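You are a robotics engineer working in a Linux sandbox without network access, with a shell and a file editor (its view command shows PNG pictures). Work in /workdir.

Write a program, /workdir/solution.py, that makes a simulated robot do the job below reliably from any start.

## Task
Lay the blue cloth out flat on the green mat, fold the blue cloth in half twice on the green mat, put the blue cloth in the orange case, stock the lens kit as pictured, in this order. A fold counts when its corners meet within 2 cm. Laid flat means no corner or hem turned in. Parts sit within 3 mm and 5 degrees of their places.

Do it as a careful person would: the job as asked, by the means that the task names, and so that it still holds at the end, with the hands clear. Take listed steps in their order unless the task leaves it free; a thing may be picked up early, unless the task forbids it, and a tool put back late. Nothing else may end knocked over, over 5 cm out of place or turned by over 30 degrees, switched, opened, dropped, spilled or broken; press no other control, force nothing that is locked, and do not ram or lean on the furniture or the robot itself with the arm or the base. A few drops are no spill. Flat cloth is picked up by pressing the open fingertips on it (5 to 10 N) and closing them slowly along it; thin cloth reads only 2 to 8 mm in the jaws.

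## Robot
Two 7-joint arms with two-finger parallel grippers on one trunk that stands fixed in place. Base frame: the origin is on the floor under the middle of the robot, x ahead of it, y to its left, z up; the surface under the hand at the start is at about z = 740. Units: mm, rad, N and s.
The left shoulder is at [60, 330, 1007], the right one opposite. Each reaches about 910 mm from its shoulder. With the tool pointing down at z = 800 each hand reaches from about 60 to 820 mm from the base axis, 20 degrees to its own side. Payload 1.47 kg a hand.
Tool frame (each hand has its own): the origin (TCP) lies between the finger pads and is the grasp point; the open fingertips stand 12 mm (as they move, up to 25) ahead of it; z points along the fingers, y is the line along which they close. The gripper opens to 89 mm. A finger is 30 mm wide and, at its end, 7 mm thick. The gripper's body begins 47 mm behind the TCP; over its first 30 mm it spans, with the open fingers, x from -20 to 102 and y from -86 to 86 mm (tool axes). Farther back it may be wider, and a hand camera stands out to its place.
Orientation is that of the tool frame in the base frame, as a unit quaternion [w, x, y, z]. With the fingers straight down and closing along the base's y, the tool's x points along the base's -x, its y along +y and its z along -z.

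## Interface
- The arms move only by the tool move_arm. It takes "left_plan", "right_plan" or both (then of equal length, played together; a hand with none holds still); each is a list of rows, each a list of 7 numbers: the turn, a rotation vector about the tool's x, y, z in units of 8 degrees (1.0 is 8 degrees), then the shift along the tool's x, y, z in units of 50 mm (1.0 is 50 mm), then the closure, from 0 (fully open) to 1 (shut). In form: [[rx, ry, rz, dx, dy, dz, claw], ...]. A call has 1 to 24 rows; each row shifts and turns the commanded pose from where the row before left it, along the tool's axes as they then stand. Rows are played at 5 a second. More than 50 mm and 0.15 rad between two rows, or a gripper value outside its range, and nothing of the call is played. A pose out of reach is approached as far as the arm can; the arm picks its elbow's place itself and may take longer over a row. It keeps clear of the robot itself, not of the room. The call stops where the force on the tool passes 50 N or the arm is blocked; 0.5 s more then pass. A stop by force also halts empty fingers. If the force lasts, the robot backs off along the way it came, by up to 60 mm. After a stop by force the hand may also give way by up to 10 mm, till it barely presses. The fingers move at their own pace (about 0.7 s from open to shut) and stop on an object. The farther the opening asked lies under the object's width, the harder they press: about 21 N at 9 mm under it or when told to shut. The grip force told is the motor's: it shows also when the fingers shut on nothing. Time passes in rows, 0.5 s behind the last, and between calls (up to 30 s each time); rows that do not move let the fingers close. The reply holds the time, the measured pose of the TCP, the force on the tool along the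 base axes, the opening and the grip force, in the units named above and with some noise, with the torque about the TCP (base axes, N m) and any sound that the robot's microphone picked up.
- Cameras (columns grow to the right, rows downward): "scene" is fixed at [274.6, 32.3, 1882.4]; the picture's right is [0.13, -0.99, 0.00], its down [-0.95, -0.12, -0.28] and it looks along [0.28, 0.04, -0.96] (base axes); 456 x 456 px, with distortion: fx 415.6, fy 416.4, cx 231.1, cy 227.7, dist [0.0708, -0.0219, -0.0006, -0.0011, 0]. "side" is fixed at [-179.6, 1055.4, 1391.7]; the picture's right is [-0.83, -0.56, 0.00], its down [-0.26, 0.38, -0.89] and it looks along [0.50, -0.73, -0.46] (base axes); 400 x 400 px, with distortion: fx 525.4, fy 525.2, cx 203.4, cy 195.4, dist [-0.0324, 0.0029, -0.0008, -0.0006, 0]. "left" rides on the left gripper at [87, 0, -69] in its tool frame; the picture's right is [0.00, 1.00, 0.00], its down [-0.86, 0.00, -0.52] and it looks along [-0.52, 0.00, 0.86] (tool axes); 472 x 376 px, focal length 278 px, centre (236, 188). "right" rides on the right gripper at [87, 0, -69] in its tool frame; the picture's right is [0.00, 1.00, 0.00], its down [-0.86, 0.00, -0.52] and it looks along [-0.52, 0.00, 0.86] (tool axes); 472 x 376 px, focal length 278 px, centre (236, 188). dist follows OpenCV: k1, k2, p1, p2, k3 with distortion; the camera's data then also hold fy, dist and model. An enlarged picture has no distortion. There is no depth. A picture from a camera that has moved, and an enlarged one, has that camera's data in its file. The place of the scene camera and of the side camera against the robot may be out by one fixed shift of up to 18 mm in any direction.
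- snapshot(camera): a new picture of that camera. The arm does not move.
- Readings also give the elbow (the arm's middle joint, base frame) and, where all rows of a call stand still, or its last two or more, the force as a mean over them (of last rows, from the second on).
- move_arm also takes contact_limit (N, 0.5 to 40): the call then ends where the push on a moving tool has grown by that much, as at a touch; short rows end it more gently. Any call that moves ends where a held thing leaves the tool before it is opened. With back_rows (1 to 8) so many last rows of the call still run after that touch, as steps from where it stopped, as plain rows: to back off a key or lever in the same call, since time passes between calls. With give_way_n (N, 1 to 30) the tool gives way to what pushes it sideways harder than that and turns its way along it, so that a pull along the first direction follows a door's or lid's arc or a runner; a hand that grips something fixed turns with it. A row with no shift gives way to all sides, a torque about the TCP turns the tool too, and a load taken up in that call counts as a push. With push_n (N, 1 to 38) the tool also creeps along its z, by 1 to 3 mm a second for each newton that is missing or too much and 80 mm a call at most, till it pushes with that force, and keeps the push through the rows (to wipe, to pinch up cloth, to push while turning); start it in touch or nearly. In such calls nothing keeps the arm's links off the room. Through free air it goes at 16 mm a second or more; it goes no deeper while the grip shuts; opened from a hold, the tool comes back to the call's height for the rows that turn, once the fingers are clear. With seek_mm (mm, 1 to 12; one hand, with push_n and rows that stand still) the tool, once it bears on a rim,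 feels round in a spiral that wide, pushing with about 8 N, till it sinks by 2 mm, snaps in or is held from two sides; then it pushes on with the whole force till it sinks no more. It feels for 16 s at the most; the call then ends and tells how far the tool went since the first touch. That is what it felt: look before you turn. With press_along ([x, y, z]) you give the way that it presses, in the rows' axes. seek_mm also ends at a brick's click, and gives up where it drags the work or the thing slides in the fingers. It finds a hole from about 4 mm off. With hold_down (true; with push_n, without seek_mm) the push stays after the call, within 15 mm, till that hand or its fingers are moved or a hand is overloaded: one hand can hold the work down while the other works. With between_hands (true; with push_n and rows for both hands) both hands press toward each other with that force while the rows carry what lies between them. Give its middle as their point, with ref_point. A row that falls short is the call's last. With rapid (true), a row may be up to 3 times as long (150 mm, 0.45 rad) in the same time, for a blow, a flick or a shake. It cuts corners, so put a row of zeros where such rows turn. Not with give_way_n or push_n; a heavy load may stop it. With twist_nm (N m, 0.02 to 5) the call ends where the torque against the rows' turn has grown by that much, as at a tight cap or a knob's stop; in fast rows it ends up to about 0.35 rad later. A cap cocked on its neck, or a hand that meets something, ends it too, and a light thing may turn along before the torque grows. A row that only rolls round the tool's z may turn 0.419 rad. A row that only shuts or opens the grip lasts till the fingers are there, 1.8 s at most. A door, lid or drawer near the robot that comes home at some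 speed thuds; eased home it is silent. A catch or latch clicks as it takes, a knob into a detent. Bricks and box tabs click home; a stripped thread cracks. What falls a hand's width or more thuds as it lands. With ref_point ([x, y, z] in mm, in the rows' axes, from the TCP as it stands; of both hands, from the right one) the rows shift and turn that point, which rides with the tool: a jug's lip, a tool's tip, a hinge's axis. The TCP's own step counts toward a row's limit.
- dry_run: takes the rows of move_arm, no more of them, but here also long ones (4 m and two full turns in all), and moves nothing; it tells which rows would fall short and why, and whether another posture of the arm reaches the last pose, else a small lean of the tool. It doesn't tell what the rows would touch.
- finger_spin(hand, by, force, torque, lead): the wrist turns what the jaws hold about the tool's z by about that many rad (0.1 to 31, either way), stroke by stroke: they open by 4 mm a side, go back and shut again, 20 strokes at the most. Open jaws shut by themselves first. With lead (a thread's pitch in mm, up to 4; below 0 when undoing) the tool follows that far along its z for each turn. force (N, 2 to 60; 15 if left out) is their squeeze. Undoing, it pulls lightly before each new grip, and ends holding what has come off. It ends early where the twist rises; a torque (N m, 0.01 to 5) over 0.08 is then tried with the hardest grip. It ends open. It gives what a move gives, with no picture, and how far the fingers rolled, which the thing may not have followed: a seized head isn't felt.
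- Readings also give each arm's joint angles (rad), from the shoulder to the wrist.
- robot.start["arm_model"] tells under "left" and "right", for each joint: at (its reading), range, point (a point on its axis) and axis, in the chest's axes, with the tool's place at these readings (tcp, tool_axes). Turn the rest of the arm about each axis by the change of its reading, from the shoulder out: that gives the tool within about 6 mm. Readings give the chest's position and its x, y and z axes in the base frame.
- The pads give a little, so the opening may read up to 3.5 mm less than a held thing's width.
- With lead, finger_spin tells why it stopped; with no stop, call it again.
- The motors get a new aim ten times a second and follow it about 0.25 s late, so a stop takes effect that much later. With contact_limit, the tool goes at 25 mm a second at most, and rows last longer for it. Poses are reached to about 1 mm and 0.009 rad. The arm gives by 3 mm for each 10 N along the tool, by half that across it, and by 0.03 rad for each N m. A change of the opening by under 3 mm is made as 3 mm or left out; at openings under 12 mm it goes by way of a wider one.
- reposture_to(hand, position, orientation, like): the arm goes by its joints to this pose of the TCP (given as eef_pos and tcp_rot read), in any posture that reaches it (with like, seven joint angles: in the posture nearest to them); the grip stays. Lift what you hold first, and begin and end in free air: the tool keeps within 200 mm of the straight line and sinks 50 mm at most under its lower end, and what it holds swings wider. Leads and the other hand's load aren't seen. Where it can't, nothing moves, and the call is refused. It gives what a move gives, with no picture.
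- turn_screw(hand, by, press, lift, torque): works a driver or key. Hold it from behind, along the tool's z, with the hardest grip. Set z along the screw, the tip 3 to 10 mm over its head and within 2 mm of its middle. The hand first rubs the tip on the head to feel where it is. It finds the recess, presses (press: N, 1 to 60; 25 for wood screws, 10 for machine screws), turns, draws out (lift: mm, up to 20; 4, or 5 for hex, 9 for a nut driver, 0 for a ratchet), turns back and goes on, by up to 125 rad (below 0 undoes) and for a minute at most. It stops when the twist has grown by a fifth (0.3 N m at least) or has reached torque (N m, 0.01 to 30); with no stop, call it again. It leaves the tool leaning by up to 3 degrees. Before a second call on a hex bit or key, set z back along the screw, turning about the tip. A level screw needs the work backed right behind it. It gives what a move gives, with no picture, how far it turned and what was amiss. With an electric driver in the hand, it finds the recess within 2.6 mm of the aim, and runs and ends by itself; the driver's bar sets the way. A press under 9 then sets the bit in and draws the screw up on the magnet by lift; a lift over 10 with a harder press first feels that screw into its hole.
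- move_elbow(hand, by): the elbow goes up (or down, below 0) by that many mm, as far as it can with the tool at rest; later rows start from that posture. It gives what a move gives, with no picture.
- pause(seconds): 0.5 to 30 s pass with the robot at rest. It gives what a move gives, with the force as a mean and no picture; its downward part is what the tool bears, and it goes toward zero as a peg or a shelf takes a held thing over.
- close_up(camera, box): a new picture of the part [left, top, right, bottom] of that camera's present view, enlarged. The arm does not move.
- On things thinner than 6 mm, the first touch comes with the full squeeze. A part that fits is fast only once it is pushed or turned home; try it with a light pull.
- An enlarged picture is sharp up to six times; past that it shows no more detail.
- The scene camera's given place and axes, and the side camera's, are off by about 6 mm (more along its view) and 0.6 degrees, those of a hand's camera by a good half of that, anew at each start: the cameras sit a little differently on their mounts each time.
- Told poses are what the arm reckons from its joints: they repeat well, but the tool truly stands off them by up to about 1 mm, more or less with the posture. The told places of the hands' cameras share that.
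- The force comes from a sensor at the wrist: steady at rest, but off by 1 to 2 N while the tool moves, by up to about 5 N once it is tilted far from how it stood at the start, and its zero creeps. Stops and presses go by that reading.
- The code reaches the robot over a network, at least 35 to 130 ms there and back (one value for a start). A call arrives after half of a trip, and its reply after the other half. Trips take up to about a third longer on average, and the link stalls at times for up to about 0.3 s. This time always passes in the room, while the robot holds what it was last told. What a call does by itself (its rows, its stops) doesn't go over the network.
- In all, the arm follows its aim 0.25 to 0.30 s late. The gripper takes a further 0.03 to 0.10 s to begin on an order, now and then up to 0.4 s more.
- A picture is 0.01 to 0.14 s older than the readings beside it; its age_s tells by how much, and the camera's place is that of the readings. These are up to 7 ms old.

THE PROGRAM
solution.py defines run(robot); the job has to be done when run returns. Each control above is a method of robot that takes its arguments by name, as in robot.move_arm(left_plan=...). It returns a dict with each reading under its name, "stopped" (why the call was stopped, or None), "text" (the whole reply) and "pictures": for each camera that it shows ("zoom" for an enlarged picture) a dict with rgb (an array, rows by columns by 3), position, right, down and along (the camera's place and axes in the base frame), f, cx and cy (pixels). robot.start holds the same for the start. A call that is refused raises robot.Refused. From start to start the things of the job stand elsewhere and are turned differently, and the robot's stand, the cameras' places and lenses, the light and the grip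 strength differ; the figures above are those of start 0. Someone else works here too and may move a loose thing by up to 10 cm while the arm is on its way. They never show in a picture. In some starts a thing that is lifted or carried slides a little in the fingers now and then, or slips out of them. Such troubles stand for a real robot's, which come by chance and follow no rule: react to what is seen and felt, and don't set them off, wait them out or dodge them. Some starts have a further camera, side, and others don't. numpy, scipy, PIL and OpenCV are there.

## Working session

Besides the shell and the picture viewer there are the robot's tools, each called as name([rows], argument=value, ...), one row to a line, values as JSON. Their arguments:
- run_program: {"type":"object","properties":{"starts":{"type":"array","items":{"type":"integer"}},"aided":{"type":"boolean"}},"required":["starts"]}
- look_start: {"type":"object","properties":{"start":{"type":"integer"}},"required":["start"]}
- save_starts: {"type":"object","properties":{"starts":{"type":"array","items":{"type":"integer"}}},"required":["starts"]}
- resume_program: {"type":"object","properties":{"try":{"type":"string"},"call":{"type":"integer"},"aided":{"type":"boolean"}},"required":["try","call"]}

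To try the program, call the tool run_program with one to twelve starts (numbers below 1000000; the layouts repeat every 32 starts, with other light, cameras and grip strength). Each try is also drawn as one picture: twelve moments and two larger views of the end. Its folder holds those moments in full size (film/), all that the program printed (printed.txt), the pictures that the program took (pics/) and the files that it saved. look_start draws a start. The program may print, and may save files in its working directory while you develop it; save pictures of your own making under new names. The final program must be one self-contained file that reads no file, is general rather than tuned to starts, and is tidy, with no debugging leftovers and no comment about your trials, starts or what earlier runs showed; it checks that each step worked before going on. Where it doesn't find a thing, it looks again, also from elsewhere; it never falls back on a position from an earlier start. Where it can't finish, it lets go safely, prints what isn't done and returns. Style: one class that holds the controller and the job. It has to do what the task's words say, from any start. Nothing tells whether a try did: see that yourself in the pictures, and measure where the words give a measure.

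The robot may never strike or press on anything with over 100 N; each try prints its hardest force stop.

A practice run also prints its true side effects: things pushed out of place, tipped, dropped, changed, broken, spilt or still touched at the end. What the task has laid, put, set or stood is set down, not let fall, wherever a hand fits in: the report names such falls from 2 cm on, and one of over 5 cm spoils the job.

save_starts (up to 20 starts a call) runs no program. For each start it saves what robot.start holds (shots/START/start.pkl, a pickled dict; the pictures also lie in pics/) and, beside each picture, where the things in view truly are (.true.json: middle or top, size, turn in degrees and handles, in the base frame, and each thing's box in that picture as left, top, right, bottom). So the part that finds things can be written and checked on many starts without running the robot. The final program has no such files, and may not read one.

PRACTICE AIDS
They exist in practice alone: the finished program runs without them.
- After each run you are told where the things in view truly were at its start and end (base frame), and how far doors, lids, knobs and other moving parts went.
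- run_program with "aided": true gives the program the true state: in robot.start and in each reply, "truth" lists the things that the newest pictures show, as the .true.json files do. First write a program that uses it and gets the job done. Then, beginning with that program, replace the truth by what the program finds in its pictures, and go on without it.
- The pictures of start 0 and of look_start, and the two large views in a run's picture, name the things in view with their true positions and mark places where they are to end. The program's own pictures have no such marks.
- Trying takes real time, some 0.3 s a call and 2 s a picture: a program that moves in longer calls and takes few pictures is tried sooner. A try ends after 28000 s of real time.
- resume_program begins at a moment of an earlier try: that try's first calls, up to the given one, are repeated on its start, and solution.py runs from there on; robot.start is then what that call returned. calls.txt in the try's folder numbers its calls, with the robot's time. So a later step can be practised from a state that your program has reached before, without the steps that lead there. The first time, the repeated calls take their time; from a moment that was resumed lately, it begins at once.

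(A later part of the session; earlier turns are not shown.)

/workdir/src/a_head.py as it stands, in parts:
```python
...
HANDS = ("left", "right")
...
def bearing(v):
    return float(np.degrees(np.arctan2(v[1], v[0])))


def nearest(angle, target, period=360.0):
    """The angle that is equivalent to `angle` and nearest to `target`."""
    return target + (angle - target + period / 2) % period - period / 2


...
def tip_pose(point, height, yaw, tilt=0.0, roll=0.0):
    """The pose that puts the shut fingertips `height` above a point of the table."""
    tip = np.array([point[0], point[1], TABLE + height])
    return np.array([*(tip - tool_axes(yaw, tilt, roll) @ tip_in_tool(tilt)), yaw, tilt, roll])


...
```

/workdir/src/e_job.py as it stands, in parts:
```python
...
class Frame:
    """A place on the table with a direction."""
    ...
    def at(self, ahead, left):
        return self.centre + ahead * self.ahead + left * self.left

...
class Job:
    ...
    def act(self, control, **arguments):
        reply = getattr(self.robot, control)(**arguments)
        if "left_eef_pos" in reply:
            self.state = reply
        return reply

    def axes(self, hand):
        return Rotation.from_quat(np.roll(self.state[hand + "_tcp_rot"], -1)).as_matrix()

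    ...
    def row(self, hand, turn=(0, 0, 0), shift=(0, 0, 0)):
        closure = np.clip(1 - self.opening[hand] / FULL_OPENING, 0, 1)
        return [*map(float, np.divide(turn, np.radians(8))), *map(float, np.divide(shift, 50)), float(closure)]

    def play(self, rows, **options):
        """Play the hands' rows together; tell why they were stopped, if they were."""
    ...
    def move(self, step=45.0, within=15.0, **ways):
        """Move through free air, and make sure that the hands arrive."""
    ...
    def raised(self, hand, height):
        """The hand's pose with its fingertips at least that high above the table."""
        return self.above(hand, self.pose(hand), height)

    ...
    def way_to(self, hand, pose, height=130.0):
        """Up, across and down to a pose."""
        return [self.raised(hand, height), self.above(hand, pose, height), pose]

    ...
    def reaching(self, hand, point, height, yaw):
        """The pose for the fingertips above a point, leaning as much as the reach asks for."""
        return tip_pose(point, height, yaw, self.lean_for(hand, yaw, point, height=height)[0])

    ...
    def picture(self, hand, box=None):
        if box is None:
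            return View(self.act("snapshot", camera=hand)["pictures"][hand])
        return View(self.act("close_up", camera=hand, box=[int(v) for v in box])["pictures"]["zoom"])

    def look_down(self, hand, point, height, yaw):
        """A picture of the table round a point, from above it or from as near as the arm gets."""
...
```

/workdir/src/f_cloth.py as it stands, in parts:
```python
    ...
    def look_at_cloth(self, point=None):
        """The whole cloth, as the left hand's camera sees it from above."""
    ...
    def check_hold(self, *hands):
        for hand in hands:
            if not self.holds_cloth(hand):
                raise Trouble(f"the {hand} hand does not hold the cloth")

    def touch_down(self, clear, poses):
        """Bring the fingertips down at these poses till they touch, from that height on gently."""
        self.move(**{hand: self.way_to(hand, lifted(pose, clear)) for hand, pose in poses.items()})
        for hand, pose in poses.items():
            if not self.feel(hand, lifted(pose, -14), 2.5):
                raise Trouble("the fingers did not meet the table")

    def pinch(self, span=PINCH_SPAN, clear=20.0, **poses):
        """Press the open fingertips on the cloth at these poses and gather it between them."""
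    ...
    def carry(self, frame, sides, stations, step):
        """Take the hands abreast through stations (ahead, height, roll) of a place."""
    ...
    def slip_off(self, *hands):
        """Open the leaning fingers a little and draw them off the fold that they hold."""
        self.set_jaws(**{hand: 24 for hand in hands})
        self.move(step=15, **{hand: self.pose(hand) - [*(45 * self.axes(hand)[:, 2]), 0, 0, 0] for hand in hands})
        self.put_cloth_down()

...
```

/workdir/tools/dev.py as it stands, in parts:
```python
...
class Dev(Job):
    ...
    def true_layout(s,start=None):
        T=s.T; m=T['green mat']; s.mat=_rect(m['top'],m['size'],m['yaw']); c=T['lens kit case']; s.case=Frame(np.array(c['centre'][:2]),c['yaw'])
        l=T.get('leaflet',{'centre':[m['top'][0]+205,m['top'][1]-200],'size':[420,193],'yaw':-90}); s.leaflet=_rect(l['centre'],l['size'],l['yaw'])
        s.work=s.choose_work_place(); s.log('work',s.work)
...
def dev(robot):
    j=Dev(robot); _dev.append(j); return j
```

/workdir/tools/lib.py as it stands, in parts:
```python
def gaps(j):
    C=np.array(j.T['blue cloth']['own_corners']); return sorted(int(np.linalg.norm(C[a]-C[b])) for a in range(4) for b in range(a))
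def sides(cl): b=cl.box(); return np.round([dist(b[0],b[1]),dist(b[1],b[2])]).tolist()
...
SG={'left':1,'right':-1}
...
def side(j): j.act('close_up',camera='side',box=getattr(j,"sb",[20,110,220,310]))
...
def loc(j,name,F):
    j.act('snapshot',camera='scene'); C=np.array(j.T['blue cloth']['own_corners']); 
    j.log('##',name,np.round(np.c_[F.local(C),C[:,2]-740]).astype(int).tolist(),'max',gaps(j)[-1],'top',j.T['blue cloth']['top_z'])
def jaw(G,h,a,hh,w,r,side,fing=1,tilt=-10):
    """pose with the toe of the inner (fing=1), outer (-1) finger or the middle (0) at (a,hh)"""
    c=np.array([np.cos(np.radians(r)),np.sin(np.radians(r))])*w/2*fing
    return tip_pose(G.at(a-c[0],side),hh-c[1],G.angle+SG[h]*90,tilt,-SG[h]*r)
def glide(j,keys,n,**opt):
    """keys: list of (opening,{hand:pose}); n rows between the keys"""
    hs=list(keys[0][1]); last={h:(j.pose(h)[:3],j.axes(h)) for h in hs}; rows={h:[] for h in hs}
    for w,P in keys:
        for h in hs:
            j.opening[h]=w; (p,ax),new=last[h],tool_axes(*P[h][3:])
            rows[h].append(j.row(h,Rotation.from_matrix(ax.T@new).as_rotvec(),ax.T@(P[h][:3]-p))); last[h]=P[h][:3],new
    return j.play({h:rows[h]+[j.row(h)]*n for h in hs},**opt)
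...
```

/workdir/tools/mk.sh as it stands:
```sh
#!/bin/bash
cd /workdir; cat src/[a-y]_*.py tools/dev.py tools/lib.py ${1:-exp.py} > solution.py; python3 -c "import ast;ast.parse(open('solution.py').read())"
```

```bash
cd /workdir; cat tools/dev.py tools/lib.py; echo ------; cat exp.py; echo ------; cat tools/exp_fold1_edge.py
```

```text
# ---- development harness
import time as _time
np.set_printoptions(precision=1,suppress=True,linewidth=220)
def _rect(c,size,yaw): return Frame(np.array(c[:2],float),yaw).corners(size[0]/2,size[1]/2)
class Dev(Job):
    def __init__(s,robot):
        super().__init__(robot); s.f=open('log.txt','w'); s.T={}; s.n=0; s.shots=0; s.t0=_time.time(); s.upd(robot.start)
        if 'left_eef_pos' not in s.state: s.act('pause',seconds=.5)
        for h in HANDS:
            if s.width(h)<12: s.opening[h]=0
            elif s.width(h)<85: s.opening[h]=s.width(h)
    def upd(s,r):
        for x in r.get('truth',[]) or []: s.T[x['name']]=x
    def log(s,*a): print(*a,file=s.f,flush=True)
    def act(s,control,**k):
        r=super().act(control,**k); s.n+=1; s.upd(r)
        import sys; fr=sys._getframe(1); names=[]
        while fr and len(names)<9:
            if fr.f_code.co_name not in('play','travel','act','run','<module>','<listcomp>','<dictcomp>') and 'self' in fr.f_locals and isinstance(fr.f_locals['self'],Job): names.append(fr.f_code.co_name)
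            fr=fr.f_back
        if 'left_eef_pos' in r:
            hs=[h for h in HANDS if h+'_plan' in k or k.get('hand')==h]
            s.log(s.n,'t%.0f'%r['time'],'<'.join(names[:3]),*['%s%s F%s w%.1f'%(h[0].upper(),np.round(np.r_[tip_of(s.pose(h))-[0,0,740],s.pose(h)[3:]]).astype(int).tolist(),np.round(r[h+'_contact_force']).astype(int).tolist(),r[h+'_width']) for h in hs],(r['stopped'] or '')[:100])
        else:
            c=[x for x in r.get('truth',[]) or [] if x['name']=='blue cloth']
            s.log(s.n,control,*([np.array(c[0]['own_corners']).astype(int).tolist(),c[0]['lies_open'],c[0]['top_z']] if c else []))
        return r
    def save(s,name,im): s.shots+=1; cv2.imwrite('v%02d_%d_%s.jpg'%(s.shots,s.n,name),im)
    def show(s,cl,name):
        im=cl.plan.rgb[:,:,::-1].copy(); im=np.clip(im*(150/max(np.percentile(im,90),1)),0,255).astype(np.uint8)
        P=lambda p:tuple(int(round(v)) for v in cl.plan.pixels(p))
        if 'blue cloth' in s.T:
            for t in s.T['blue cloth']['own_corners']: cv2.circle(im,P(t),6,(255,255,255),1)
        if s.work: cv2.polylines(im,[np.array([P(p) for p in s.work.corners(150,150)])],True,(90,90,90),1)
        for c in cl.corners[:4]:
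            for e,L in zip(c.edges,c.lengths): cv2.line(im,P(c.point),P(c.point+e*min(L,40)),(0,255,255),1)
        H,W=im.shape[:2]; im=np.ascontiguousarray(im.transpose(1,0,2)[::-1,::-1])
        for c in cl.corners[:4]:
            x,y=P(c.point-c.inward*20); cv2.putText(im,'%.1f'%c.doubt,(H-y-14,W-x+5),cv2.FONT_HERSHEY_SIMPLEX,.6,(0,0,0),2)
        if 'blue cloth' in s.T: cv2.putText(im,'%.2f'%s.T['blue cloth']['lies_open'],(5,W-10),cv2.FONT_HERSHEY_SIMPLEX,1,(255,255,255),2)
        s.save(name,im)
    def true_layout(s,start=None):
        T=s.T; m=T['green mat']; s.mat=_rect(m['top'],m['size'],m['yaw']); c=T['lens kit case']; s.case=Frame(np.array(c['centre'][:2]),c['yaw'])
        l=T.get('leaflet',{'centre':[m['top'][0]+205,m['top'][1]-200],'size':[420,193],'yaw':-90}); s.leaflet=_rect(l['centre'],l['size'],l['yaw'])
        s.work=s.choose_work_place(); s.log('work',s.work)
_dev=[]
_init=Cloth.__init__
def _traced(self,*a,**k):
    _init(self,*a,**k)
    if _dev:
        import sys; _dev[0].show(self,sys._getframe(1).f_code.co_name[:12])
Cloth.__init__=_traced
def dev(robot):
    j=Dev(robot); _dev.append(j); return j
def gaps(j):
    C=np.array(j.T['blue cloth']['own_corners']); return sorted(int(np.linalg.norm(C[a]-C[b])) for a in range(4) for b in range(a))
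def sides(cl): b=cl.box(); return np.round([dist(b[0],b[1]),dist(b[1],b[2])]).tolist()
def edge_pinch(j,inward,grips,depth=34,out=10,roll=4,push=7):
    span=depth+out; P={}
    for h,(edge,yaw,tilt) in grips.items():
        j.opening[h]=span
        P[h]=tip_pose(edge+inward*(depth-out)/2,0,yaw,tilt,np.sign(heading(yaw+90)@inward)*roll)
    j.touch_down(25,P)
    j.play({h:[j.row(h)]*2 for h in P},push_n=push)
    rows={h:[] for h in P}; n=10
    for o in np.linspace(span,0,n+1)[1:]:
        for h in P: j.opening[h]=o; rows[h].append(j.row(h,shift=j.axes(h).T@[*(inward*.5*span/n),0]))
    j.play({h:rows[h]+[j.row(h)]*3 for h in P},push_n=push)
SG={'left':1,'right':-1}
def book(F,beta,H,lean,arm=75,tilt=-10):
    """F.centre: middle between the grips"""
    return {h:tip_pose(F.at(0,SG[h]*arm*np.sin(np.radians(beta))),H[h] if isinstance(H,dict) else H,F.angle+SG[h]*beta,tilt,-SG[h]*lean[h]) for h in HANDS}
def go(j,L,step): j.move(step=step,**{h:[p[h] for p in L] for h in HANDS}); j.check_hold(*HANDS)
def side(j): j.act('close_up',camera='side',box=getattr(j,"sb",[20,110,220,310]))
def note(j,name,F=None):
    j.act('snapshot',camera='scene'); C=np.array(j.T['blue cloth']['own_corners']); 
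    j.log('##',name,np.round(C-[*C.mean(0)[:2],740]).astype(int).tolist(),'mean',C.mean(0)[:2].round(),'max',gaps(j)[-1],'top',j.T['blue cloth']['top_z'])
def inline(S,phi,H,roll,A,tilt,gap=0):
    """S.centre spine; left half along S.left; right half swung by phi (0 open, 180 shut) through the near side"""
    d=S.angle-90-phi
    pr=S.centre+A['right']*heading(d)-gap*S.ahead
    k=np.cos(np.radians(phi))
    return {'left':tip_pose(S.at(0,A['left']),H,S.angle+90,tilt['left'],roll),
            'right':tip_pose(pr,H,S.angle+90-phi,tilt['right']*(1 if phi>90 else 0)*(-k),roll*k)}
def loc(j,name,F):
    j.act('snapshot',camera='scene'); C=np.array(j.T['blue cloth']['own_corners']); 
    j.log('##',name,np.round(np.c_[F.local(C),C[:,2]-740]).astype(int).tolist(),'max',gaps(j)[-1],'top',j.T['blue cloth']['top_z'])
def jaw(G,h,a,hh,w,r,side,fing=1,tilt=-10):
    """pose with the toe of the inner (fing=1), outer (-1) finger or the middle (0) at (a,hh)"""
    c=np.array([np.cos(np.radians(r)),np.sin(np.radians(r))])*w/2*fing
    return tip_pose(G.at(a-c[0],side),hh-c[1],G.angle+SG[h]*90,tilt,-SG[h]*r)
def glide(j,keys,n,**opt):
    """keys: list of (opening,{hand:pose}); n rows between the keys"""
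    hs=list(keys[0][1]); last={h:(j.pose(h)[:3],j.axes(h)) for h in hs}; rows={h:[] for h in hs}
    for w,P in keys:
        for h in hs:
            j.opening[h]=w; (p,ax),new=last[h],tool_axes(*P[h][3:])
            rows[h].append(j.row(h,Rotation.from_matrix(ax.T@new).as_rotvec(),ax.T@(P[h][:3]-p))); last[h]=P[h][:3],new
    return j.play({h:rows[h]+[j.row(h)]*n for h in hs},**opt)
def dry(j,**ways):
    rec=[]; old=j.play; j.play=lambda rows,**o: rec.append(rows)
    j.travel({h:np.atleast_2d(w) for h,w in ways.items()},1000); j.play=old
    rows=rec[0]
    def pack(h):
        return rows[h]
    return j.robot.dry_run(**{h+'_plan':rows[h][:24] for h in rows}),len(next(iter(rows.values())))
------
def run(robot):
    j=dev(robot); j.act('snapshot',camera='scene'); j.true_layout(); out=[]
    try:
        xf=j.mat[:,0].min(); cloth=j.look_at_cloth(np.array([xf+120,100.])); b=cloth.box()
        G=Frame(np.array([xf,b[:,1].mean()]),0); loc(j,'start',G)
        near=G.local(b)[:,0].min(); r=40; h='right'; T=15
        def P(a,hh,w,r=r,fing=-1,side=0):
            c=np.array([np.cos(np.radians(r)),np.sin(np.radians(r))])*w/2*fing
            p=tip_pose(G.at(a-c[0],side),hh-c[1],G.angle+90,T,-r)
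            p[:3]+=tool_axes(*p[3:])@(tip_in_tool(T)-[0,0,25]); return p
        j.opening.update(right=50); j.move(left=j.way_to('left',camera_pose(G.at(190,250),300,-95,62)))
        j.move(right=j.way_to(h,P(-55,20,50)))
        j.move(step=10,right=[P(-50,-18,50),P(-20,-18,50)])
        hit=j.feel(h,P(8,-18,50),2.0,step=4); face=-20+G.local(j.pose(h))[0]-G.local(P(-20,-18,50))[0]; j.log('face',hit,face)
        A=face-5
        j.move(step=5,right=[P(A,-18,50),P(A,-3,50)]); loc(j,'under',G)
        glide(j,[(w,{h:P(A,-3,w)}) for w in (43,36,29,22,15,8,0)],3); j.picture('right',[136,100,336,260]); loc(j,'shut',G)
        j.move(step=15,right=[P(A,25,0,30),P(-5,90,0,15),P(0,145,0,5),P(25,135,0,0)]); loc(j,'up',G)
        cl=Cloth(j.picture('left').plan(G.at(150,0),200)); L=G.local(cl.outline)
        k=L[:,0]>110; ends=L[k][np.argmax(L[k]@[[1,1],[-1,1]],0)]; far,side=ends.mean(0); j.log('ends',ends.tolist())
        tab=A-near; end=far-tab; R=150-tab; j.log('tab',tab)
        j.move(step=15,right=[P(far-150+R*np.sin(q),max(R*np.cos(q),14),0,-np.degrees(q)/9,side=side) for q in np.radians([25,45,65,80])]+[P(end,12,0,-10,side=side)]); loc(j,'over',G); j.picture('left')
        glide(j,[(w,{h:P(end,12,w,-10,-1,side)}) for w in (10,20,30,45)],2); loc(j,'open',G)
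        j.move(step=15,right=lifted(j.pose(h),50)); j.put_cloth_down()
        cloth=j.look_at_cloth(G.at(200,0)); loc(j,'fold2',G); out.append(('F2',j.n,gaps(j),sides(cloth)))
        j.look_down('left',G.at(100,0),260,0)
    except Exception as e: out.append(repr(e))
    print(out,'%.0f'%(_time.time()-j.t0))
------
def run(robot):
    j=dev(robot); j.act('snapshot',camera='scene'); j.true_layout(); out=[]
    try:
        xf=j.mat[:,0].min(); OV=30
        C=np.array(j.T['blue cloth']['own_corners']); F=Frame(C.mean(0)[:2],nearest(bearing(C[1]-C[0]),0,90))
        j.pinch(**{h:j.reaching(h,F.at(0,SG[h]*128),0,F.angle+90) for h in HANDS})
        sd={h:SG[h]*128 for h in HANDS}
        j.carry(F,sd,[(0,150,0)],20)
        G=Frame(np.array([xf-OV+150,100.]),-90)
        j.carry(Frame((F.centre+G.at(-80,0))/2,-45),sd,[(0,150,10)],25)
        j.carry(G,sd,[(-80,150,20)],25)
        j.carry(G,sd,[(-80,130,25),(-30,105,30),(60,18,35)],15)
        j.slip_off(*HANDS)
        cloth=j.look_at_cloth(G.centre); loc(j,'fold1',Frame(np.array([xf,100.]),0)); out.append(('F1',j.n,gaps(j),sides(cloth)))
        pass
    except Exception as e: out.append(repr(e))
    print(out,'%.0f'%(_time.time()-j.t0))
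```

```bash
cd /workdir; ls runs | tail -8; ls runs/045_start14 runs/046_start14; for f in runs/045_start14/*.py; do tail -25 $f; done; cut -c1-170 runs/045_start14/log.txt | tail -32
```

```text
039_start14
040_start14
041_start14
042_start14
043_start14
044_start14
045_start14
046_start14
runs/045_start14:
calls.txt
film
film.png
log.txt
pics
printed.txt
solution.py
v01_3_look_at_clot.jpg

runs/046_start14:
calls.txt
film
film.png
log.txt
pics
printed.txt
solution.py
v01_3_look_at_clot.jpg
v02_16_run.jpg
v03_26_look_at_clot.jpg
        return rows[h]
    return j.robot.dry_run(**{h+'_plan':rows[h][:24] for h in rows}),len(next(iter(rows.values())))
def run(robot):
    j=dev(robot); j.act('snapshot',camera='scene'); j.true_layout(); out=[]
    try:
        xf=j.mat[:,0].min(); cloth=j.look_at_cloth(np.array([xf+120,100.])); b=cloth.box()
        G=Frame(np.array([xf,b[:,1].mean()]),0); loc(j,'start',G)
        far=G.local(b)[:,0].max(); r=40; h='right'
        def P(a,hh,w,r=r,fing=-1): return jaw(G,h,a,hh,w,r,0,fing)
        def see(): j.picture('left')
        j.opening.update(right=50); j.move(left=j.way_to('left',camera_pose(G.at(60,300),200,-95,65)))
        j.move(right=j.way_to(h,P(-55,20,50)))
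        j.move(step=10,right=[P(-50,-22,50),P(-12,-22,50)]); j.picture('right',[136,100,336,260])
        j.move(step=4,right=P(-9,-3,50)); j.picture('right',[136,100,336,260]); loc(j,'under',G)
        glide(j,[(w,{h:P(-9,-3,w)}) for w in (43,36,29,22,15,8,0)],3); j.picture('right',[136,100,336,260]); loc(j,'shut',G)
        j.move(step=15,right=[P(-9,25,0,30),P(15,90,0,15),P(70,125,0,0)]); see(); loc(j,'up',G)
        j.move(step=15,right=[P(120,135,0,0)]); see(); loc(j,'top',G)
        end=far-17
        j.move(step=15,right=[P(190,105,0,-5),P(end-22,55,0,-10)]); see(); loc(j,'down',G)
        j.move(step=15,right=[P(end,14,0,-15)]); loc(j,'over',G); j.picture('right')
        glide(j,[(w,{h:P(end,14,w,-15,-1)}) for w in (10,20,30,45)],2); loc(j,'open',G)
        j.move(step=15,right=lifted(j.pose(h),50)); j.put_cloth_down()
        cloth=j.look_at_cloth(G.at(200,0)); loc(j,'fold2',G); out.append(('F2',j.n,gaps(j),sides(cloth)))
    except Exception as e: out.append(repr(e))
    print(out,'%.0f'%(_time.time()-j.t0))
1 snapshot [[634, 168, 741], [342, 169, 738], [344, 165, 740], [636, 168, 742]] 0.5 747.0
work Frame(centre=array([565., -10.]), angle=0)
2 t246 move<look_down<look_at_cloth L[422, 99, 458, 0, 19, 0] F[-1, 0, 0] w88.8 
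3 close_up [[634, 168, 741], [342, 169, 738], [344, 165, 740], [636, 168, 742]] 0.5 747.0
4 snapshot [[634, 168, 741], [342, 169, 738], [344, 165, 740], [636, 168, 742]] 0.5 747.0
## start [[269, 73, 1], [-23, 74, -2], [-21, 70, 0], [271, 73, 2]] max 294 top 747.0
5 t250 move L[419, 351, 70, -95, 65, 0] F[1, -2, 1] w88.8 
6 t255 move R[329, 95, 36, -90, -10, 40] F[0, 1, 0] w49.9 
7 t258 move R[371, 96, -7, -90, -10, 40] F[0, 0, 0] w49.9 
8 close_up [[634, 168, 741], [342, 169, 738], [344, 165, 740], [636, 168, 742]] 0.5 747.0
9 t259 move R[376, 95, 13, -90, -10, 40] F[0, 0, 0] w49.9 
10 close_up [[634, 168, 741], [341, 168, 740], [344, 164, 743], [636, 168, 742]] 0.49 756.0
11 snapshot [[634, 168, 741], [341, 168, 740], [344, 164, 743], [636, 168, 742]] 0.49 756.0
## under [[269, 73, 1], [-24, 73, 0], [-21, 69, 3], [271, 73, 2]] max 295 top 756.0
12 t262  R[357, 96, 0, -90, -10, 41] F[-1, 1, 5] w4.1 
13 close_up [[634, 168, 741], [341, 168, 742], [343, 165, 746], [635, 167, 741]] 0.49 755.0
14 snapshot [[634, 168, 741], [341, 168, 742], [343, 165, 746], [635, 167, 741]] 0.49 755.0
## shut [[269, 73, 1], [-24, 73, 2], [-22, 70, 6], [270, 72, 1]] max 294 top 755.0
15 t265 move R[434, 96, 122, -90, -10, 0] F[0, 0, -1] w2.4 
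16 snapshot [[625, 166, 741], [414, 163, 874], [442, 165, 877], [625, 166, 742]] 0.34 881.0
17 snapshot [[625, 166, 741], [413, 163, 874], [444, 165, 877], [625, 166, 742]] 0.35 881.0
## up [[260, 71, 1], [48, 68, 134], [79, 70, 137], [260, 71, 2]] max 250 top 881.0
18 t267 move R[486, 95, 135, -90, -10, 0] F[0, 0, 0] w2.4 
19 snapshot [[625, 166, 741], [465, 161, 891], [504, 161, 891], [625, 166, 742]] 0.26 895.0
20 snapshot [[625, 166, 741], [463, 159, 890], [505, 161, 891], [625, 166, 742]] 0.26 895.0
## top [[260, 71, 1], [98, 64, 150], [140, 66, 151], [260, 71, 2]] max 220 top 895.0
21 t270 move R[600, 96, 54, -90, -10, -10] F[0, 0, 0] w2.4 
22 snapshot [[626, 166, 741], [604, 169, 808], [626, 158, 800], [625, 166, 742]] 0.23 813.0
23 snapshot [[626, 166, 741], [605, 169, 808], [626, 158, 800], [625, 166, 742]] 0.23 813.0
## down [[261, 71, 1], [240, 74, 68], [261, 63, 60], [260, 71, 2]] max 70 top 813.0
24 t271 move R[611, 94, 35, -90, -10, -12] F[0, 0, 0] w2.4 
```

```bash
cd /workdir; cat tools/lg.sh tools/v.sh tools/pm.sh tools/mont.py; ls runs/046_start14/pics | head -30
```

```text
#!/bin/bash
cd /workdir; cat $(ls -d runs/* | tail -1)/log.txt | grep -v -E "snapshot|close_up|touch_down|^work" | cut -c1-${1:-130}
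#!/bin/bash
# v.sh cols width nper [regex] [run]: montage of dev pictures of the last run
cd /workdir; N=${5:-$(ls runs | tail -1 | cut -d_ -f1)}
python3 - "$N" "$@" <<'P'
import sys,glob,re; sys.path.insert(0,'tools')
from mont import *
N,cols,w,per=sys.argv[1],*map(int,sys.argv[2:5]); pat=sys.argv[5] if len(sys.argv)>5 else ''
ims=[];L=[]
for d in sorted(glob.glob(f'runs/{N}_*'),key=lambda d:int(re.findall(r'start(\d+)',d)[0])):
    fs=[f for f in sorted(glob.glob(d+'/v[0-9]*.jpg')) if re.search(pat,f)]
    if not fs and pat: continue
    if per>0: fs=fs[:per]
    if per<0: fs=fs[per:]
    for f in fs: ims.append(cv2.imread(f)); L.append(d.split('_')[-1][5:]+':'+f.split('/')[-1][4:-4])
    for k in range(abs(per)-len(fs)): ims.append(np.zeros((9,9,3),np.uint8)); L.append('')
cv2.imwrite('view/a.png',montage(ims,cols,L,(w,w)))
P
#!/bin/bash
# pm.sh cols width regex [last n]: montage of the last pictures of the last run folder
cd /workdir; python3 - "$@" <<'P'
import sys,glob,re; sys.path.insert(0,'tools')
from mont import *
d=sorted(glob.glob('runs/*'))[-1]
cols,w,pat=int(sys.argv[1]),int(sys.argv[2]),sys.argv[3]; n=int(sys.argv[4]) if len(sys.argv)>4 else 99
fs=[f for f in sorted(glob.glob(d+'/pics/*.png')) if re.search(pat,f.split('/')[-1]) and not f.split('/')[-1].startswith('000')][-n:]
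cv2.imwrite('view/a.png',montage([cv2.imread(f) for f in fs],cols,[f.split('/')[-1] for f in fs],(w,int(w*.8))))
P
import sys, numpy as np, cv2
def montage(ims, cols, labels=None, size=None):
    out=[]
    h=max(i.shape[0] for i in ims); w=max(i.shape[1] for i in ims)
    if size: w,h=size
    for k,i in enumerate(ims):
        if i.ndim==2: i=cv2.cvtColor(i,cv2.COLOR_GRAY2BGR)
        if size:
            s=min(w/i.shape[1],h/i.shape[0]); i=cv2.resize(i,None,fx=s,fy=s,interpolation=cv2.INTER_AREA if s<1 else cv2.INTER_CUBIC)
        c=np.zeros((h,w,3),np.uint8); c[:min(h,i.shape[0]),:min(w,i.shape[1])]=i[:h,:w]
        if labels: cv2.putText(c,str(labels[k]),(4,16),cv2.FONT_HERSHEY_SIMPLEX,0.5,(0,0,0),3); cv2.putText(c,str(labels[k]),(4,16),cv2.FONT_HERSHEY_SIMPLEX,0.5,(0,255,255),1)
        out.append(c)
    while len(out)%cols: out.append(np.zeros((h,w,3),np.uint8))
    return np.vstack([np.hstack(out[r:r+cols]) for r in range(0,len(out),cols)])
if __name__=='__main__':
    o=sys.argv[1]; cols=int(sys.argv[2]); w=int(sys.argv[3]); fs=sys.argv[4:]
    ims=[cv2.imread(f) for f in fs]
    h=int(w*ims[0].shape[0]/ims[0].shape[1])
    cv2.imwrite(o,montage(ims,cols,[f.split('/')[-1][:-4] for f in fs],(w,h)))
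126_scene.json
126_scene.png
127_scene.json
127_scene.png
129_zoom.json
129_zoom.png
130_scene.json
130_scene.png
137_scene.json
137_scene.png
139_zoom.json
139_zoom.png
140_scene.json
140_scene.png
142_scene.json
142_scene.png
143_left.json
143_left.png
145_scene.json
145_scene.png
146_left.json
146_left.png
148_scene.json
148_scene.png
153_zoom.json
153_zoom.png
154_scene.json
154_scene.png
156_zoom.json
156_zoom.png
```

```bash
cd /workdir; cp exp.py tools/exp_tab.py; cat > exp.py <<'E'
def run(robot):
    j=dev(robot); j.act('snapshot',camera='scene'); j.true_layout(); out=[]
    try:
        C=np.array(j.T['blue cloth']['own_corners']); xm=C[:,0].mean(); ye=C[:,1].max()+3
        G=Frame(np.array([xm,ye]),0); loc(j,'start',G); h='left'; T=-10
        j.opening[h]=50
        j.touch_down(20,{h:tip_pose(G.at(0,-6),0,90,T)})
        j.play({h:[j.row(h)]*2+[j.row(h,shift=j.axes(h).T@[0,-4,0])]*4},push_n=3); loc(j,'dragged',G)
        j.move(step=10,left=j.raised(h,12)); j.picture(h,[136,100,336,260]); loc(j,'lifted',G)
        j.move(left=j.raised(h,130)); j.look_down('left',G.at(0,-60),260,90)
        j.pinch(left=tip_pose(G.at(0,-5),0,90,T)); j.picture(h,[136,100,336,260]); loc(j,'pinched',G)
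        j.move(step=15,left=j.raised(h,90)); loc(j,'up',G); j.picture(h); j.sb=[60,110,260,310]; side(j)
    except Exception as e: out.append(repr(e))
    print(out,'%.0f'%(_time.time()-j.t0))
E
tools/mk.sh
```

```text
(no output)
```

resume_program(try="041_start14", call=94, aided=true)

```text
start 14: the program ran to its end; ended at 269 s after 22 calls; force stops 0; side effects: lk cloth is still touched; picture: runs/047_start14/film.png
truly, at the start (base frame, mm): blue cloth middle [627.0, -12.0, 762.0], its own corners [[585.0, 70.0, 742.0], [581.0, -25.0, 741.0], [645.0, -141.0, 741.0], [726.0, 49.0, 741.0]], 26% lying open; green mat top [675.0, -195.0, 740.0], turned 90.0 degrees; orange case top [654.0, -460.0, 744.0], turned 82.0 degrees; lens kit case middle [649.0, -498.0, 754.0], turned -98.0 degrees; lens fluid bottle middle [440.0, -330.0, 778.0], turned 69.0 degrees; swab tube middle [527.0, -308.0, 781.0], turned -157.0 degrees; tissue pot middle [486.0, -400.0, 763.0], turned -135.0 degrees; pen torch middle [471.0, -605.0, 772.0], turned -140.0 degrees; pocket microscope middle [428.0, -512.0, 764.0], turned 123.0 degrees
truly, at the end (base frame, mm): blue cloth middle [487.0, 108.0, 760.0], its own corners [[634.0, 167.0, 741.0], [346.0, 170.0, 740.0], [426.0, 193.0, 741.0], [544.0, 195.0, 741.0]], 45% lying open; green mat top [675.0, -195.0, 740.0], turned 90.0 degrees; orange case top [654.0, -460.0, 744.0], turned 82.0 degrees; lens kit case middle [649.0, -498.0, 754.0], turned -98.0 degrees; lens fluid bottle middle [440.0, -330.0, 778.0], turned 69.0 degrees; swab tube middle [527.0, -308.0, 781.0], turned -157.0 degrees; tissue pot middle [486.0, -400.0, 763.0], turned -135.0 degrees; pen torch middle [471.0, -605.0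, 772.0], turned -140.0 degrees; pocket microscope middle [428.0, -512.0, 764.0], turned 123.0 degrees
[] 38
```

```bash
cd /workdir; tools/lg.sh; tools/pm.sh 3 420 "zoom|left"
```

```text
## start [[145, -4, 1], [-147, -3, -2], [-145, -7, 0], [147, -4, 2]] max 294 top 747.0
5 t253  L[489, 150, 0, 90, -10, 0] F[0, 0, 1] w49.9 
## dragged [[144, -4, 1], [-144, -3, 0], [-141, -7, 1], [143, -7, 2]] max 288 top 754.0
7 t254 move L[489, 150, 11, 90, -10, 0] F[0, 0, 0] w49.9 
## lifted [[145, -5, 1], [-146, -3, -1], [-143, -8, 1], [145, -6, 2]] max 291 top 750.0
10 t255 move L[488, 149, 129, 90, -10, 0] F[0, 0, 0] w49.9 
11 t257 move<look_down L[489, 49, 140, 90, 19, 0] F[-1, 1, 0] w88.8 
15 t266 pinch L[489, 166, 0, 90, -10, 0] F[-1, 0, 6] w1.9 
16 t267 move<pinch L[489, 167, 21, 90, -10, 0] F[0, -1, 0] w1.9 
## pinched [[145, -5, 1], [-144, -2, 0], [-120, 6, 1], [123, 5, 1]] max 289 top 779.0
19 t269 move L[489, 166, 90, 90, -10, 0] F[0, -1, 0] w1.9 
## up [[145, -5, 1], [-143, -2, 0], [-63, 21, 1], [55, 23, 1]] max 288 top 848.0
```

View /workdir/view/a.png

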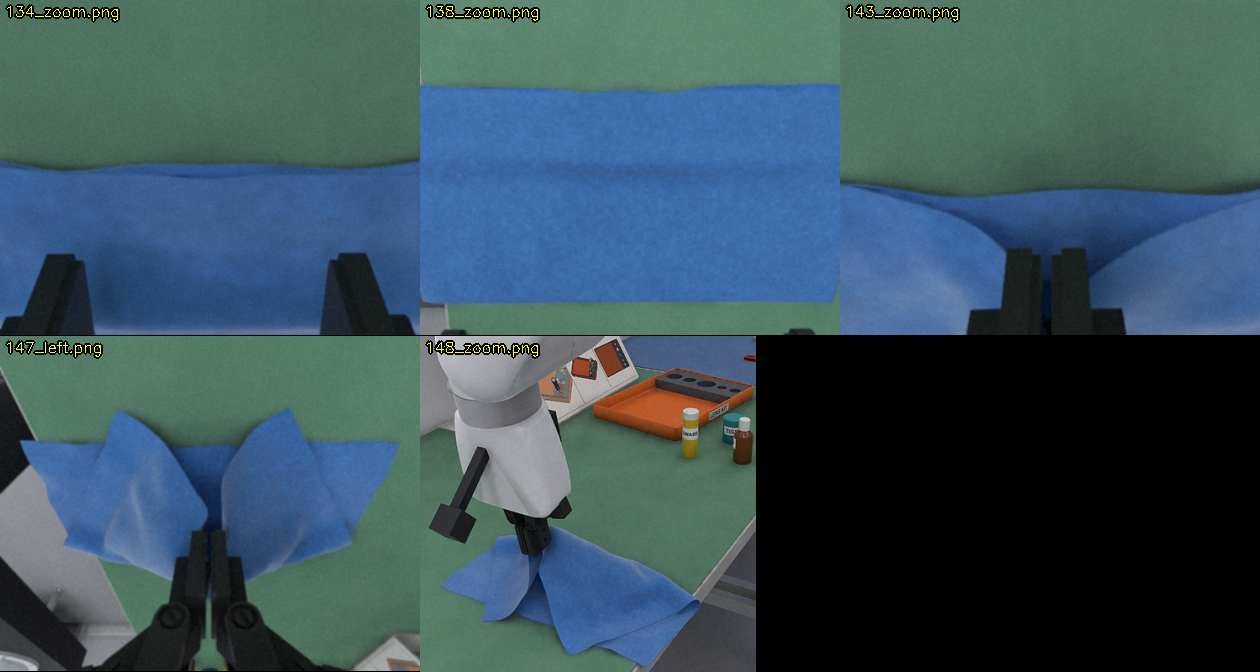

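```bash
cd /workdir; cat > exp.py <<'E'
def run(robot):
    j=dev(robot); j.act('snapshot',camera='scene'); j.true_layout(); out=[]
    try:
        C=np.array(j.T['blue cloth']['own_corners']); F=Frame(C.mean(0)[:2],nearest(bearing(C[1]-C[0]),0,90))
        j.pinch(**{h:j.reaching(h,F.at(-5,SG[h]*128),0,F.angle+90) for h in HANDS})
        sd={h:SG[h]*128 for h in HANDS}
        j.carry(F,sd,[(0,150,0)],20)
        G=Frame(np.array([535,100.]),-90)
        j.carry(Frame((F.centre+G.at(-80,0))/2,-45),sd,[(0,150,10)],25)
        j.carry(G,sd,[(-80,150,20)],25)
        j.carry(G,sd,[(-80,130,25),(-30,105,30),(60,18,35)],15)
        j.slip_off(*HANDS)
        cloth=j.look_at_cloth(G.centre); loc(j,'fold1',Frame(np.array([535,170.]),0)); out.append(('F1',j.n,gaps(j),sides(cloth)))
        C=np.array(j.T['blue cloth']['own_corners']); xm=C[:,0].mean(); ye=np.sort(C[:,1])[2:].mean()+3
        G=Frame(np.array([xm,ye]),0); h='left'; T=-10
        j.look_down('left',G.at(0,-60),260,90); out.append(j.n)
        j.pinch(left=tip_pose(G.at(0,-4),0,90,T)); j.picture(h,[136,100,336,260]); loc(j,'pinched',G)
        j.move(step=15,left=j.raised(h,70)); loc(j,'up',G); j.picture(h); j.sb=[60,110,260,310]; side(j)
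    except Exception as e: out.append(repr(e))
    print(out,'%.0f'%(_time.time()-j.t0))
E
tools/mk.sh
```

```text
(no output)
```

resume_program(try="018_start14", call=77, aided=true)

```text
start 14: the program ran to its end; ended at 264 s after 29 calls; force stops 0; side effects: lk cloth is still touched; picture: runs/048_start14/film.png
truly, at the start (base frame, mm): blue cloth middle [627.0, -12.0, 762.0], its own corners [[585.0, 70.0, 742.0], [581.0, -25.0, 741.0], [645.0, -141.0, 741.0], [726.0, 49.0, 741.0]], 26% lying open; green mat top [675.0, -195.0, 740.0], turned 90.0 degrees; orange case top [654.0, -460.0, 744.0], turned 82.0 degrees; lens kit case middle [649.0, -498.0, 754.0], turned -98.0 degrees; lens fluid bottle middle [440.0, -330.0, 778.0], turned 69.0 degrees; swab tube middle [527.0, -308.0, 781.0], turned -157.0 degrees; tissue pot middle [486.0, -400.0, 763.0], turned -135.0 degrees; pen torch middle [471.0, -605.0, 772.0], turned -140.0 degrees; pocket microscope middle [428.0, -512.0, 764.0], turned 123.0 degrees
truly, at the end (base frame, mm): blue cloth middle [544.0, 113.0, 756.0], its own corners [[641.0, 199.0, 741.0], [444.0, 199.0, 741.0], [461.0, 194.0, 742.0], [644.0, 183.0, 742.0]], 41% lying open; green mat top [675.0, -195.0, 740.0], turned 90.0 degrees; orange case top [654.0, -460.0, 744.0], turned 82.0 degrees; lens kit case middle [649.0, -498.0, 754.0], turned -98.0 degrees; lens fluid bottle middle [440.0, -330.0, 778.0], turned 69.0 degrees; swab tube middle [527.0, -308.0, 781.0], turned -157.0 degrees; tissue pot middle [486.0, -400.0, 763.0], turned -135.0 degrees; pen torch middle [471.0, -605.0, 772.0], turned -140.0 degrees; pocket microscope middle [428.0, -512.0, 764.0], turned 123.0 degrees
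[('F1', 17, [14, 22, 281, 293, 294, 306], [306.0, 152.0]), 19] 95
```

```bash
cd /workdir; tools/lg.sh; tools/pm.sh 3 420 "zoom|left" 5
```

```text
5 t228 pinch L[561, 119, 1, 89, 0, 0] F[-3, 0, 8] w7.2 R[557, -135, 1, 89, 0, 0] F[-1, 0, 7] w6.0 
6 t230 move<pinch L[560, 121, 22, 89, 0, 0] F[0, 0, 0] w1.9 R[557, -136, 21, 89, 0, 0] F[0, 0, 0] w1.9 
7 t232 move<carry L[565, 120, 150, 89, 0, 0] F[0, 0, 0] w1.9 R[560, -135, 150, 89, 0, 0] F[0, 1, 0] w1.9 
8 t234 move<carry L[640, 176, 150, 45, 0, 10] F[0, 0, 0] w1.9 R[458, -5, 150, 45, 0, 10] F[0, 0, 0] w1.9 
9 t236 move<carry L[663, 180, 149, 0, 0, 20] F[0, 1, 0] w1.9 R[407, 181, 150, 0, 0, 20] F[0, 0, 0] w1.9 
10 t240 move<carry L[662, 40, 18, 0, 16, 35] F[-4, 1, 0] w1.9 R[408, 39, 18, 0, 0, 35] F[2, 0, 0] w1.9 
11 t241 set_jaws<slip_off L[662, 40, 17, 0, 16, 35] F[-2, 1, 0] w24.0 R[408, 39, 18, 0, 0, 35] F[0, 0, 0] w24.0 
12 t242 move<slip_off L[650, 15, 53, 0, 16, 35] F[-2, 1, 0] w24.0 R[407, 13, 55, 0, 0, 35] F[0, 0, 0] w24.0 
13 t243 move<put_cloth_down<slip_off L[650, 15, 130, 0, 16, 35] F[-2, 1, 0] w88.8 R[406, 13, 130, 0, 0, 35] F[0, 0, 0] w88.8 
14 t246 move<park<put_cloth_down R[381, -330, 296, 20, 0, 0] F[0, 0, 0] w88.8 
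15 t249 move<look_down<look_at_cloth L[472, 100, 459, 0, 19, 0] F[-1, 0, 0] w88.8 
## fold1 [[150, -3, 1], [-144, 0, 1], [-131, -7, 2], [162, -22, 1]] max 306 top 755.0
18 t253 move<look_down L[544, 48, 138, 90, 19, 0] F[-1, 1, 0] w88.8 
22 t262 pinch L[544, 166, 0, 90, -10, 0] F[-3, 0, 8] w12.0 
23 t263 move<pinch L[544, 166, 22, 90, -10, 0] F[0, -1, 0] w11.5 
## pinched [[119, 12, 1], [-130, 12, 1], [-114, 7, 2], [131, -4, 1]] max 261 top 779.0
26 t264 move L[544, 167, 69, 90, -10, 0] F[0, 0, 0] w11.5 
## up [[97, 28, 1], [-100, 27, 1], [-83, 22, 2], [100, 12, 2]] max 200 top 826.0
```

View /workdir/view/a.png

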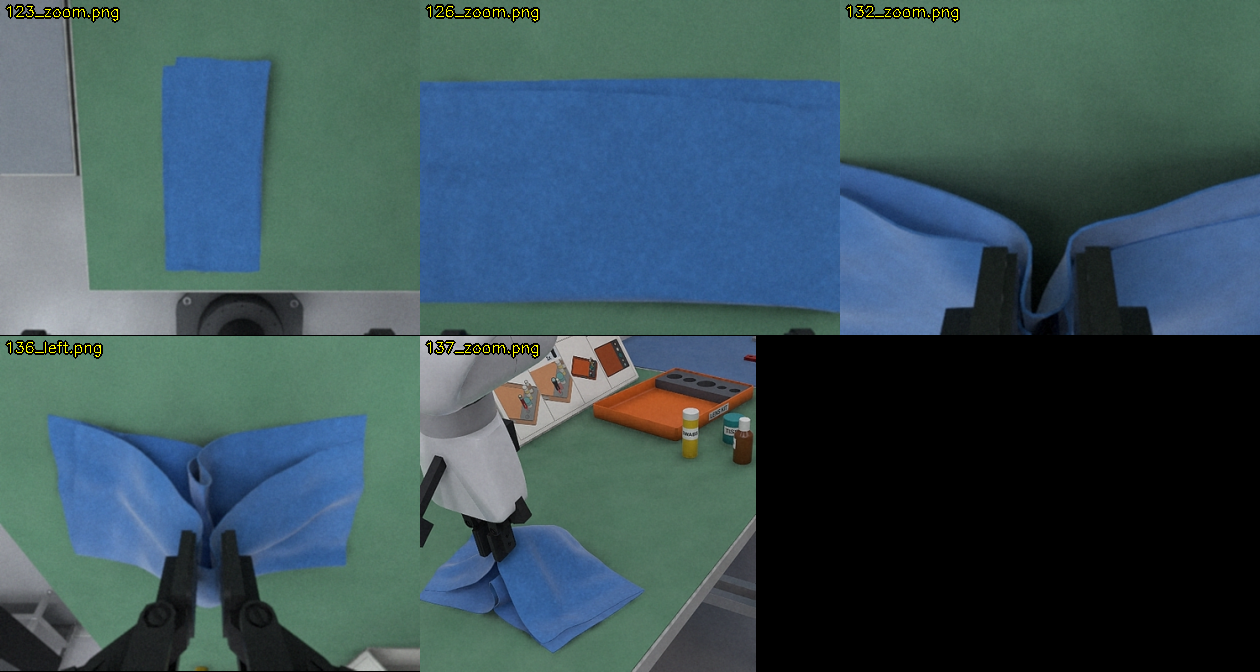

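```bash
cd /workdir; cat > exp.py <<'E'
def run(robot):
    j=dev(robot); j.act('snapshot',camera='scene'); j.true_layout(); out=[]
    try:
        xf=j.mat[:,0].min()
        C=np.array(j.T['blue cloth']['own_corners']); F=Frame(C.mean(0)[:2],nearest(bearing(C[1]-C[0]),0,90))
        j.pinch(**{h:j.reaching(h,F.at(0,SG[h]*128),0,F.angle+90) for h in HANDS})
        sd={h:SG[h]*128 for h in HANDS}
        j.carry(F,sd,[(0,150,0)],20)
        G=Frame(np.array([xf,40.]),0); j.sb=[100,150,300,350]
        j.carry(G,sd,[(-35,160,0),(-35,75,0)],25); side(j); loc(j,'hang',G)
        j.carry(G,sd,[(30,70,20),(72,52,30),(104,18,35)],15); loc(j,'laid',G)
        j.slip_off(*HANDS); side(j)
        cloth=j.look_at_cloth(G.at(80,0)); loc(j,'fold1',G); out.append(('F1',j.n,gaps(j),sides(cloth)))
    except Exception as e: out.append(repr(e))
    print(out,'%.0f'%(_time.time()-j.t0))
E
tools/mk.sh
```

```text
(no output)
```

resume_program(try="018_start14", call=77, aided=true)

```text
start 14: the program ran to its end; ended at 244 s after 20 calls; force stops 0; side effects: none; picture: runs/049_start14/film.png
truly, at the start (base frame, mm): blue cloth middle [627.0, -12.0, 762.0], its own corners [[585.0, 70.0, 742.0], [581.0, -25.0, 741.0], [645.0, -141.0, 741.0], [726.0, 49.0, 741.0]], 26% lying open; green mat top [675.0, -195.0, 740.0], turned 90.0 degrees; orange case top [654.0, -460.0, 744.0], turned 82.0 degrees; lens kit case middle [649.0, -498.0, 754.0], turned -98.0 degrees; lens fluid bottle middle [440.0, -330.0, 778.0], turned 69.0 degrees; swab tube middle [527.0, -308.0, 781.0], turned -157.0 degrees; tissue pot middle [486.0, -400.0, 763.0], turned -135.0 degrees; pen torch middle [471.0, -605.0, 772.0], turned -140.0 degrees; pocket microscope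 middle [428.0, -512.0, 764.0], turned 123.0 degrees
truly, at the end (base frame, mm): blue cloth middle [409.0, 40.0, 741.0], its own corners [[343.0, 187.0, 732.0], [343.0, -106.0, 730.0], [345.0, -107.0, 739.0], [343.0, 186.0, 734.0]], 51% lying open; green mat top [675.0, -195.0, 740.0], turned 90.0 degrees; orange case top [654.0, -460.0, 744.0], turned 82.0 degrees; lens kit case middle [649.0, -498.0, 754.0], turned -98.0 degrees; lens fluid bottle middle [440.0, -330.0, 778.0], turned 69.0 degrees; swab tube middle [527.0, -308.0, 781.0], turned -157.0 degrees; tissue pot middle [486.0, -400.0, 763.0], turned -135.0 degrees; pen torch middle [471.0, -605.0, 772.0], turned -140.0 degrees; pocket microscope middle [428.0, -512.0, 764.0], turned 123.0 degrees
[('F1', 20, [2, 9, 292, 293, 293, 294], [299.0, 147.0])] 55
```

```bash
cd /workdir; tools/lg.sh; tools/pm.sh 3 420 "zoom|left" 3; tail -2 $(ls -d runs/* | tail -1)/calls.txt | cut -c1-100
```

```text
5 t224 pinch L[566, 119, 0, 89, 0, 0] F[-3, 0, 7] w1.9 R[562, -135, 0, 89, 0, 0] F[-3, 1, 7] w1.9 
6 t225 move<pinch L[565, 120, 21, 89, 0, 0] F[0, 0, 0] w1.9 R[561, -136, 22, 89, 0, 0] F[0, 0, 0] w1.9 
7 t227 move<carry L[565, 119, 151, 89, 0, 0] F[0, 0, 0] w1.9 R[561, -134, 149, 90, 0, 0] F[0, 1, 0] w1.9 
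8 t230 move<carry L[330, 169, 76, 90, 0, 0] F[0, 0, 0] w1.9 R[330, -88, 75, 90, 0, 0] F[0, 0, 0] w1.9 
## hang [[-21, 148, -54], [-19, -144, -55], [-39, -146, -53], [-22, 145, -53]] max 294 top 831.0
11 t233 move<carry L[469, 168, 19, 90, 0, 35] F[2, 0, 0] w1.9 R[470, -87, 19, 90, 0, 35] F[-1, 1, 1] w1.9 
## laid [[-23, 147, -7], [-22, -146, -10], [-20, -147, -1], [-22, 146, -5]] max 294 top 772.0
13 t235 set_jaws<slip_off L[469, 168, 19, 90, 0, 35] F[2, 0, 1] w24.0 R[469, -88, 18, 90, 0, 35] F[0, 0, 0] w24.0 
14 t236 move<slip_off L[495, 169, 56, 90, 0, 35] F[2, 0, 1] w24.0 R[495, -88, 56, 90, 0, 35] F[0, 0, 0] w24.0 
15 t237 move<put_cloth_down<slip_off L[495, 169, 130, 90, 0, 34] F[2, 0, 0] w88.8 R[495, -87, 129, 90, 0, 35] F[-1, 0, -1] w88.8 
16 t240 move<park<put_cloth_down R[380, -331, 296, 20, 0, 0] F[0, 1, 0] w88.8 
18 t244 move<look_down<look_at_cloth L[383, 39, 459, 0, 19, 0] F[-1, 0, 0] w88.8 
## fold1 [[-22, 147, -8], [-22, -146, -10], [-20, -147, -1], [-22, 146, -6]] max 294 top 747.0
96 243.9 s close_up
97 244.2 s snapshot
```

View /workdir/view/a.png

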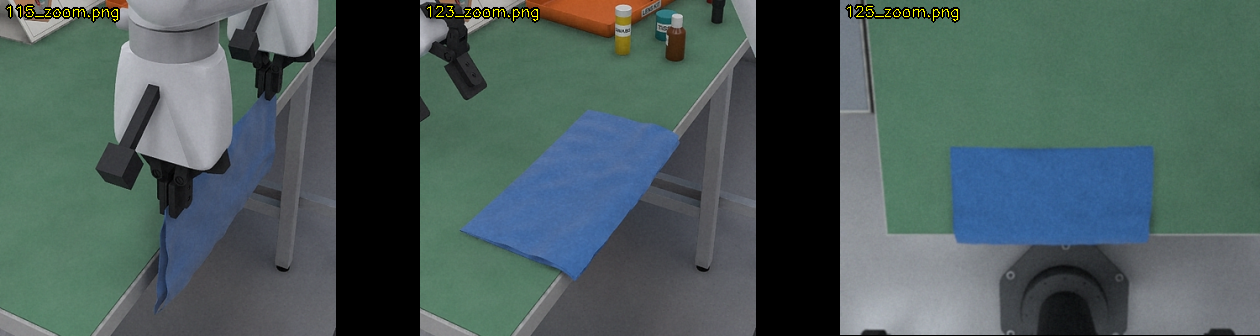

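```bash
cd /workdir; cp exp.py tools/exp_fold1_over.py; cat > exp.py <<'E'
def run(robot):
    j=dev(robot); j.act('snapshot',camera='scene'); j.true_layout(); out=[]
    try:
        xf=j.mat[:,0].min(); C=np.array(j.T['blue cloth']['own_corners']); G=Frame(np.array([xf,C[:,1].mean()]),0); j.sb=[100,150,300,350]
        r=40; h='right'; OFF=22; E=124
        def P(a,hh,w,s=OFF,r=r): return jaw(G,h,a,hh,w,r,s,-1,0)
        def Q(a,hh,s=0,r=0): return tip_pose(G.at(a,s),hh,0,0,r)
        j.opening.update(right=50); j.move(left=j.way_to('left',Q(E-22,130)))
        j.move(right=j.way_to(h,P(-55,20,50)))
        j.move(step=10,right=[P(-50,-26,50),P(-12,-26,50)]); j.picture('right',[136,100,336,260])
        j.move(step=4,right=P(-9,-3,50)); j.picture('right',[136,100,336,260]); loc(j,'under',G)
        glide(j,[(w,{h:P(-9,-3,w)}) for w in (43,36,29,22,15,8,0)],3); loc(j,'shut',G)
        j.pinch(left=Q(E-22,0)); side(j); loc(j,'pinched',G)
        D=E-22+9
        def both(L,step): j.move(step=step,right=[P(a,hh,0,s+o) for a,hh,s,o,_ in L],left=[Q(a+D,hh,s,rr) for a,hh,s,o,rr in L]); j.check_hold(*HANDS)
        both([(-9,25,0,OFF,0),(20,155,0,OFF,0),(40,155,70,OFF,20)],15); side(j); loc(j,'up',G)
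        both([(40,130,70,OFF,25),(40,105,20,OFF,30)],15); side(j); loc(j,'mid',G)
        both([(40,18,-70,OFF,35)],15); side(j); loc(j,'down',G)
        j.slip_off(*HANDS); side(j)
        cloth=j.look_at_cloth(G.at(100,0)); loc(j,'fold2',G); out.append(('F2',j.n,gaps(j),sides(cloth)))
        j.look_down('left',G.at(100,0),260,0)
    except Exception as e: out.append(repr(e))
    print(out,'%.0f'%(_time.time()-j.t0))
E
tools/mk.sh
```

```text
(no output)
```

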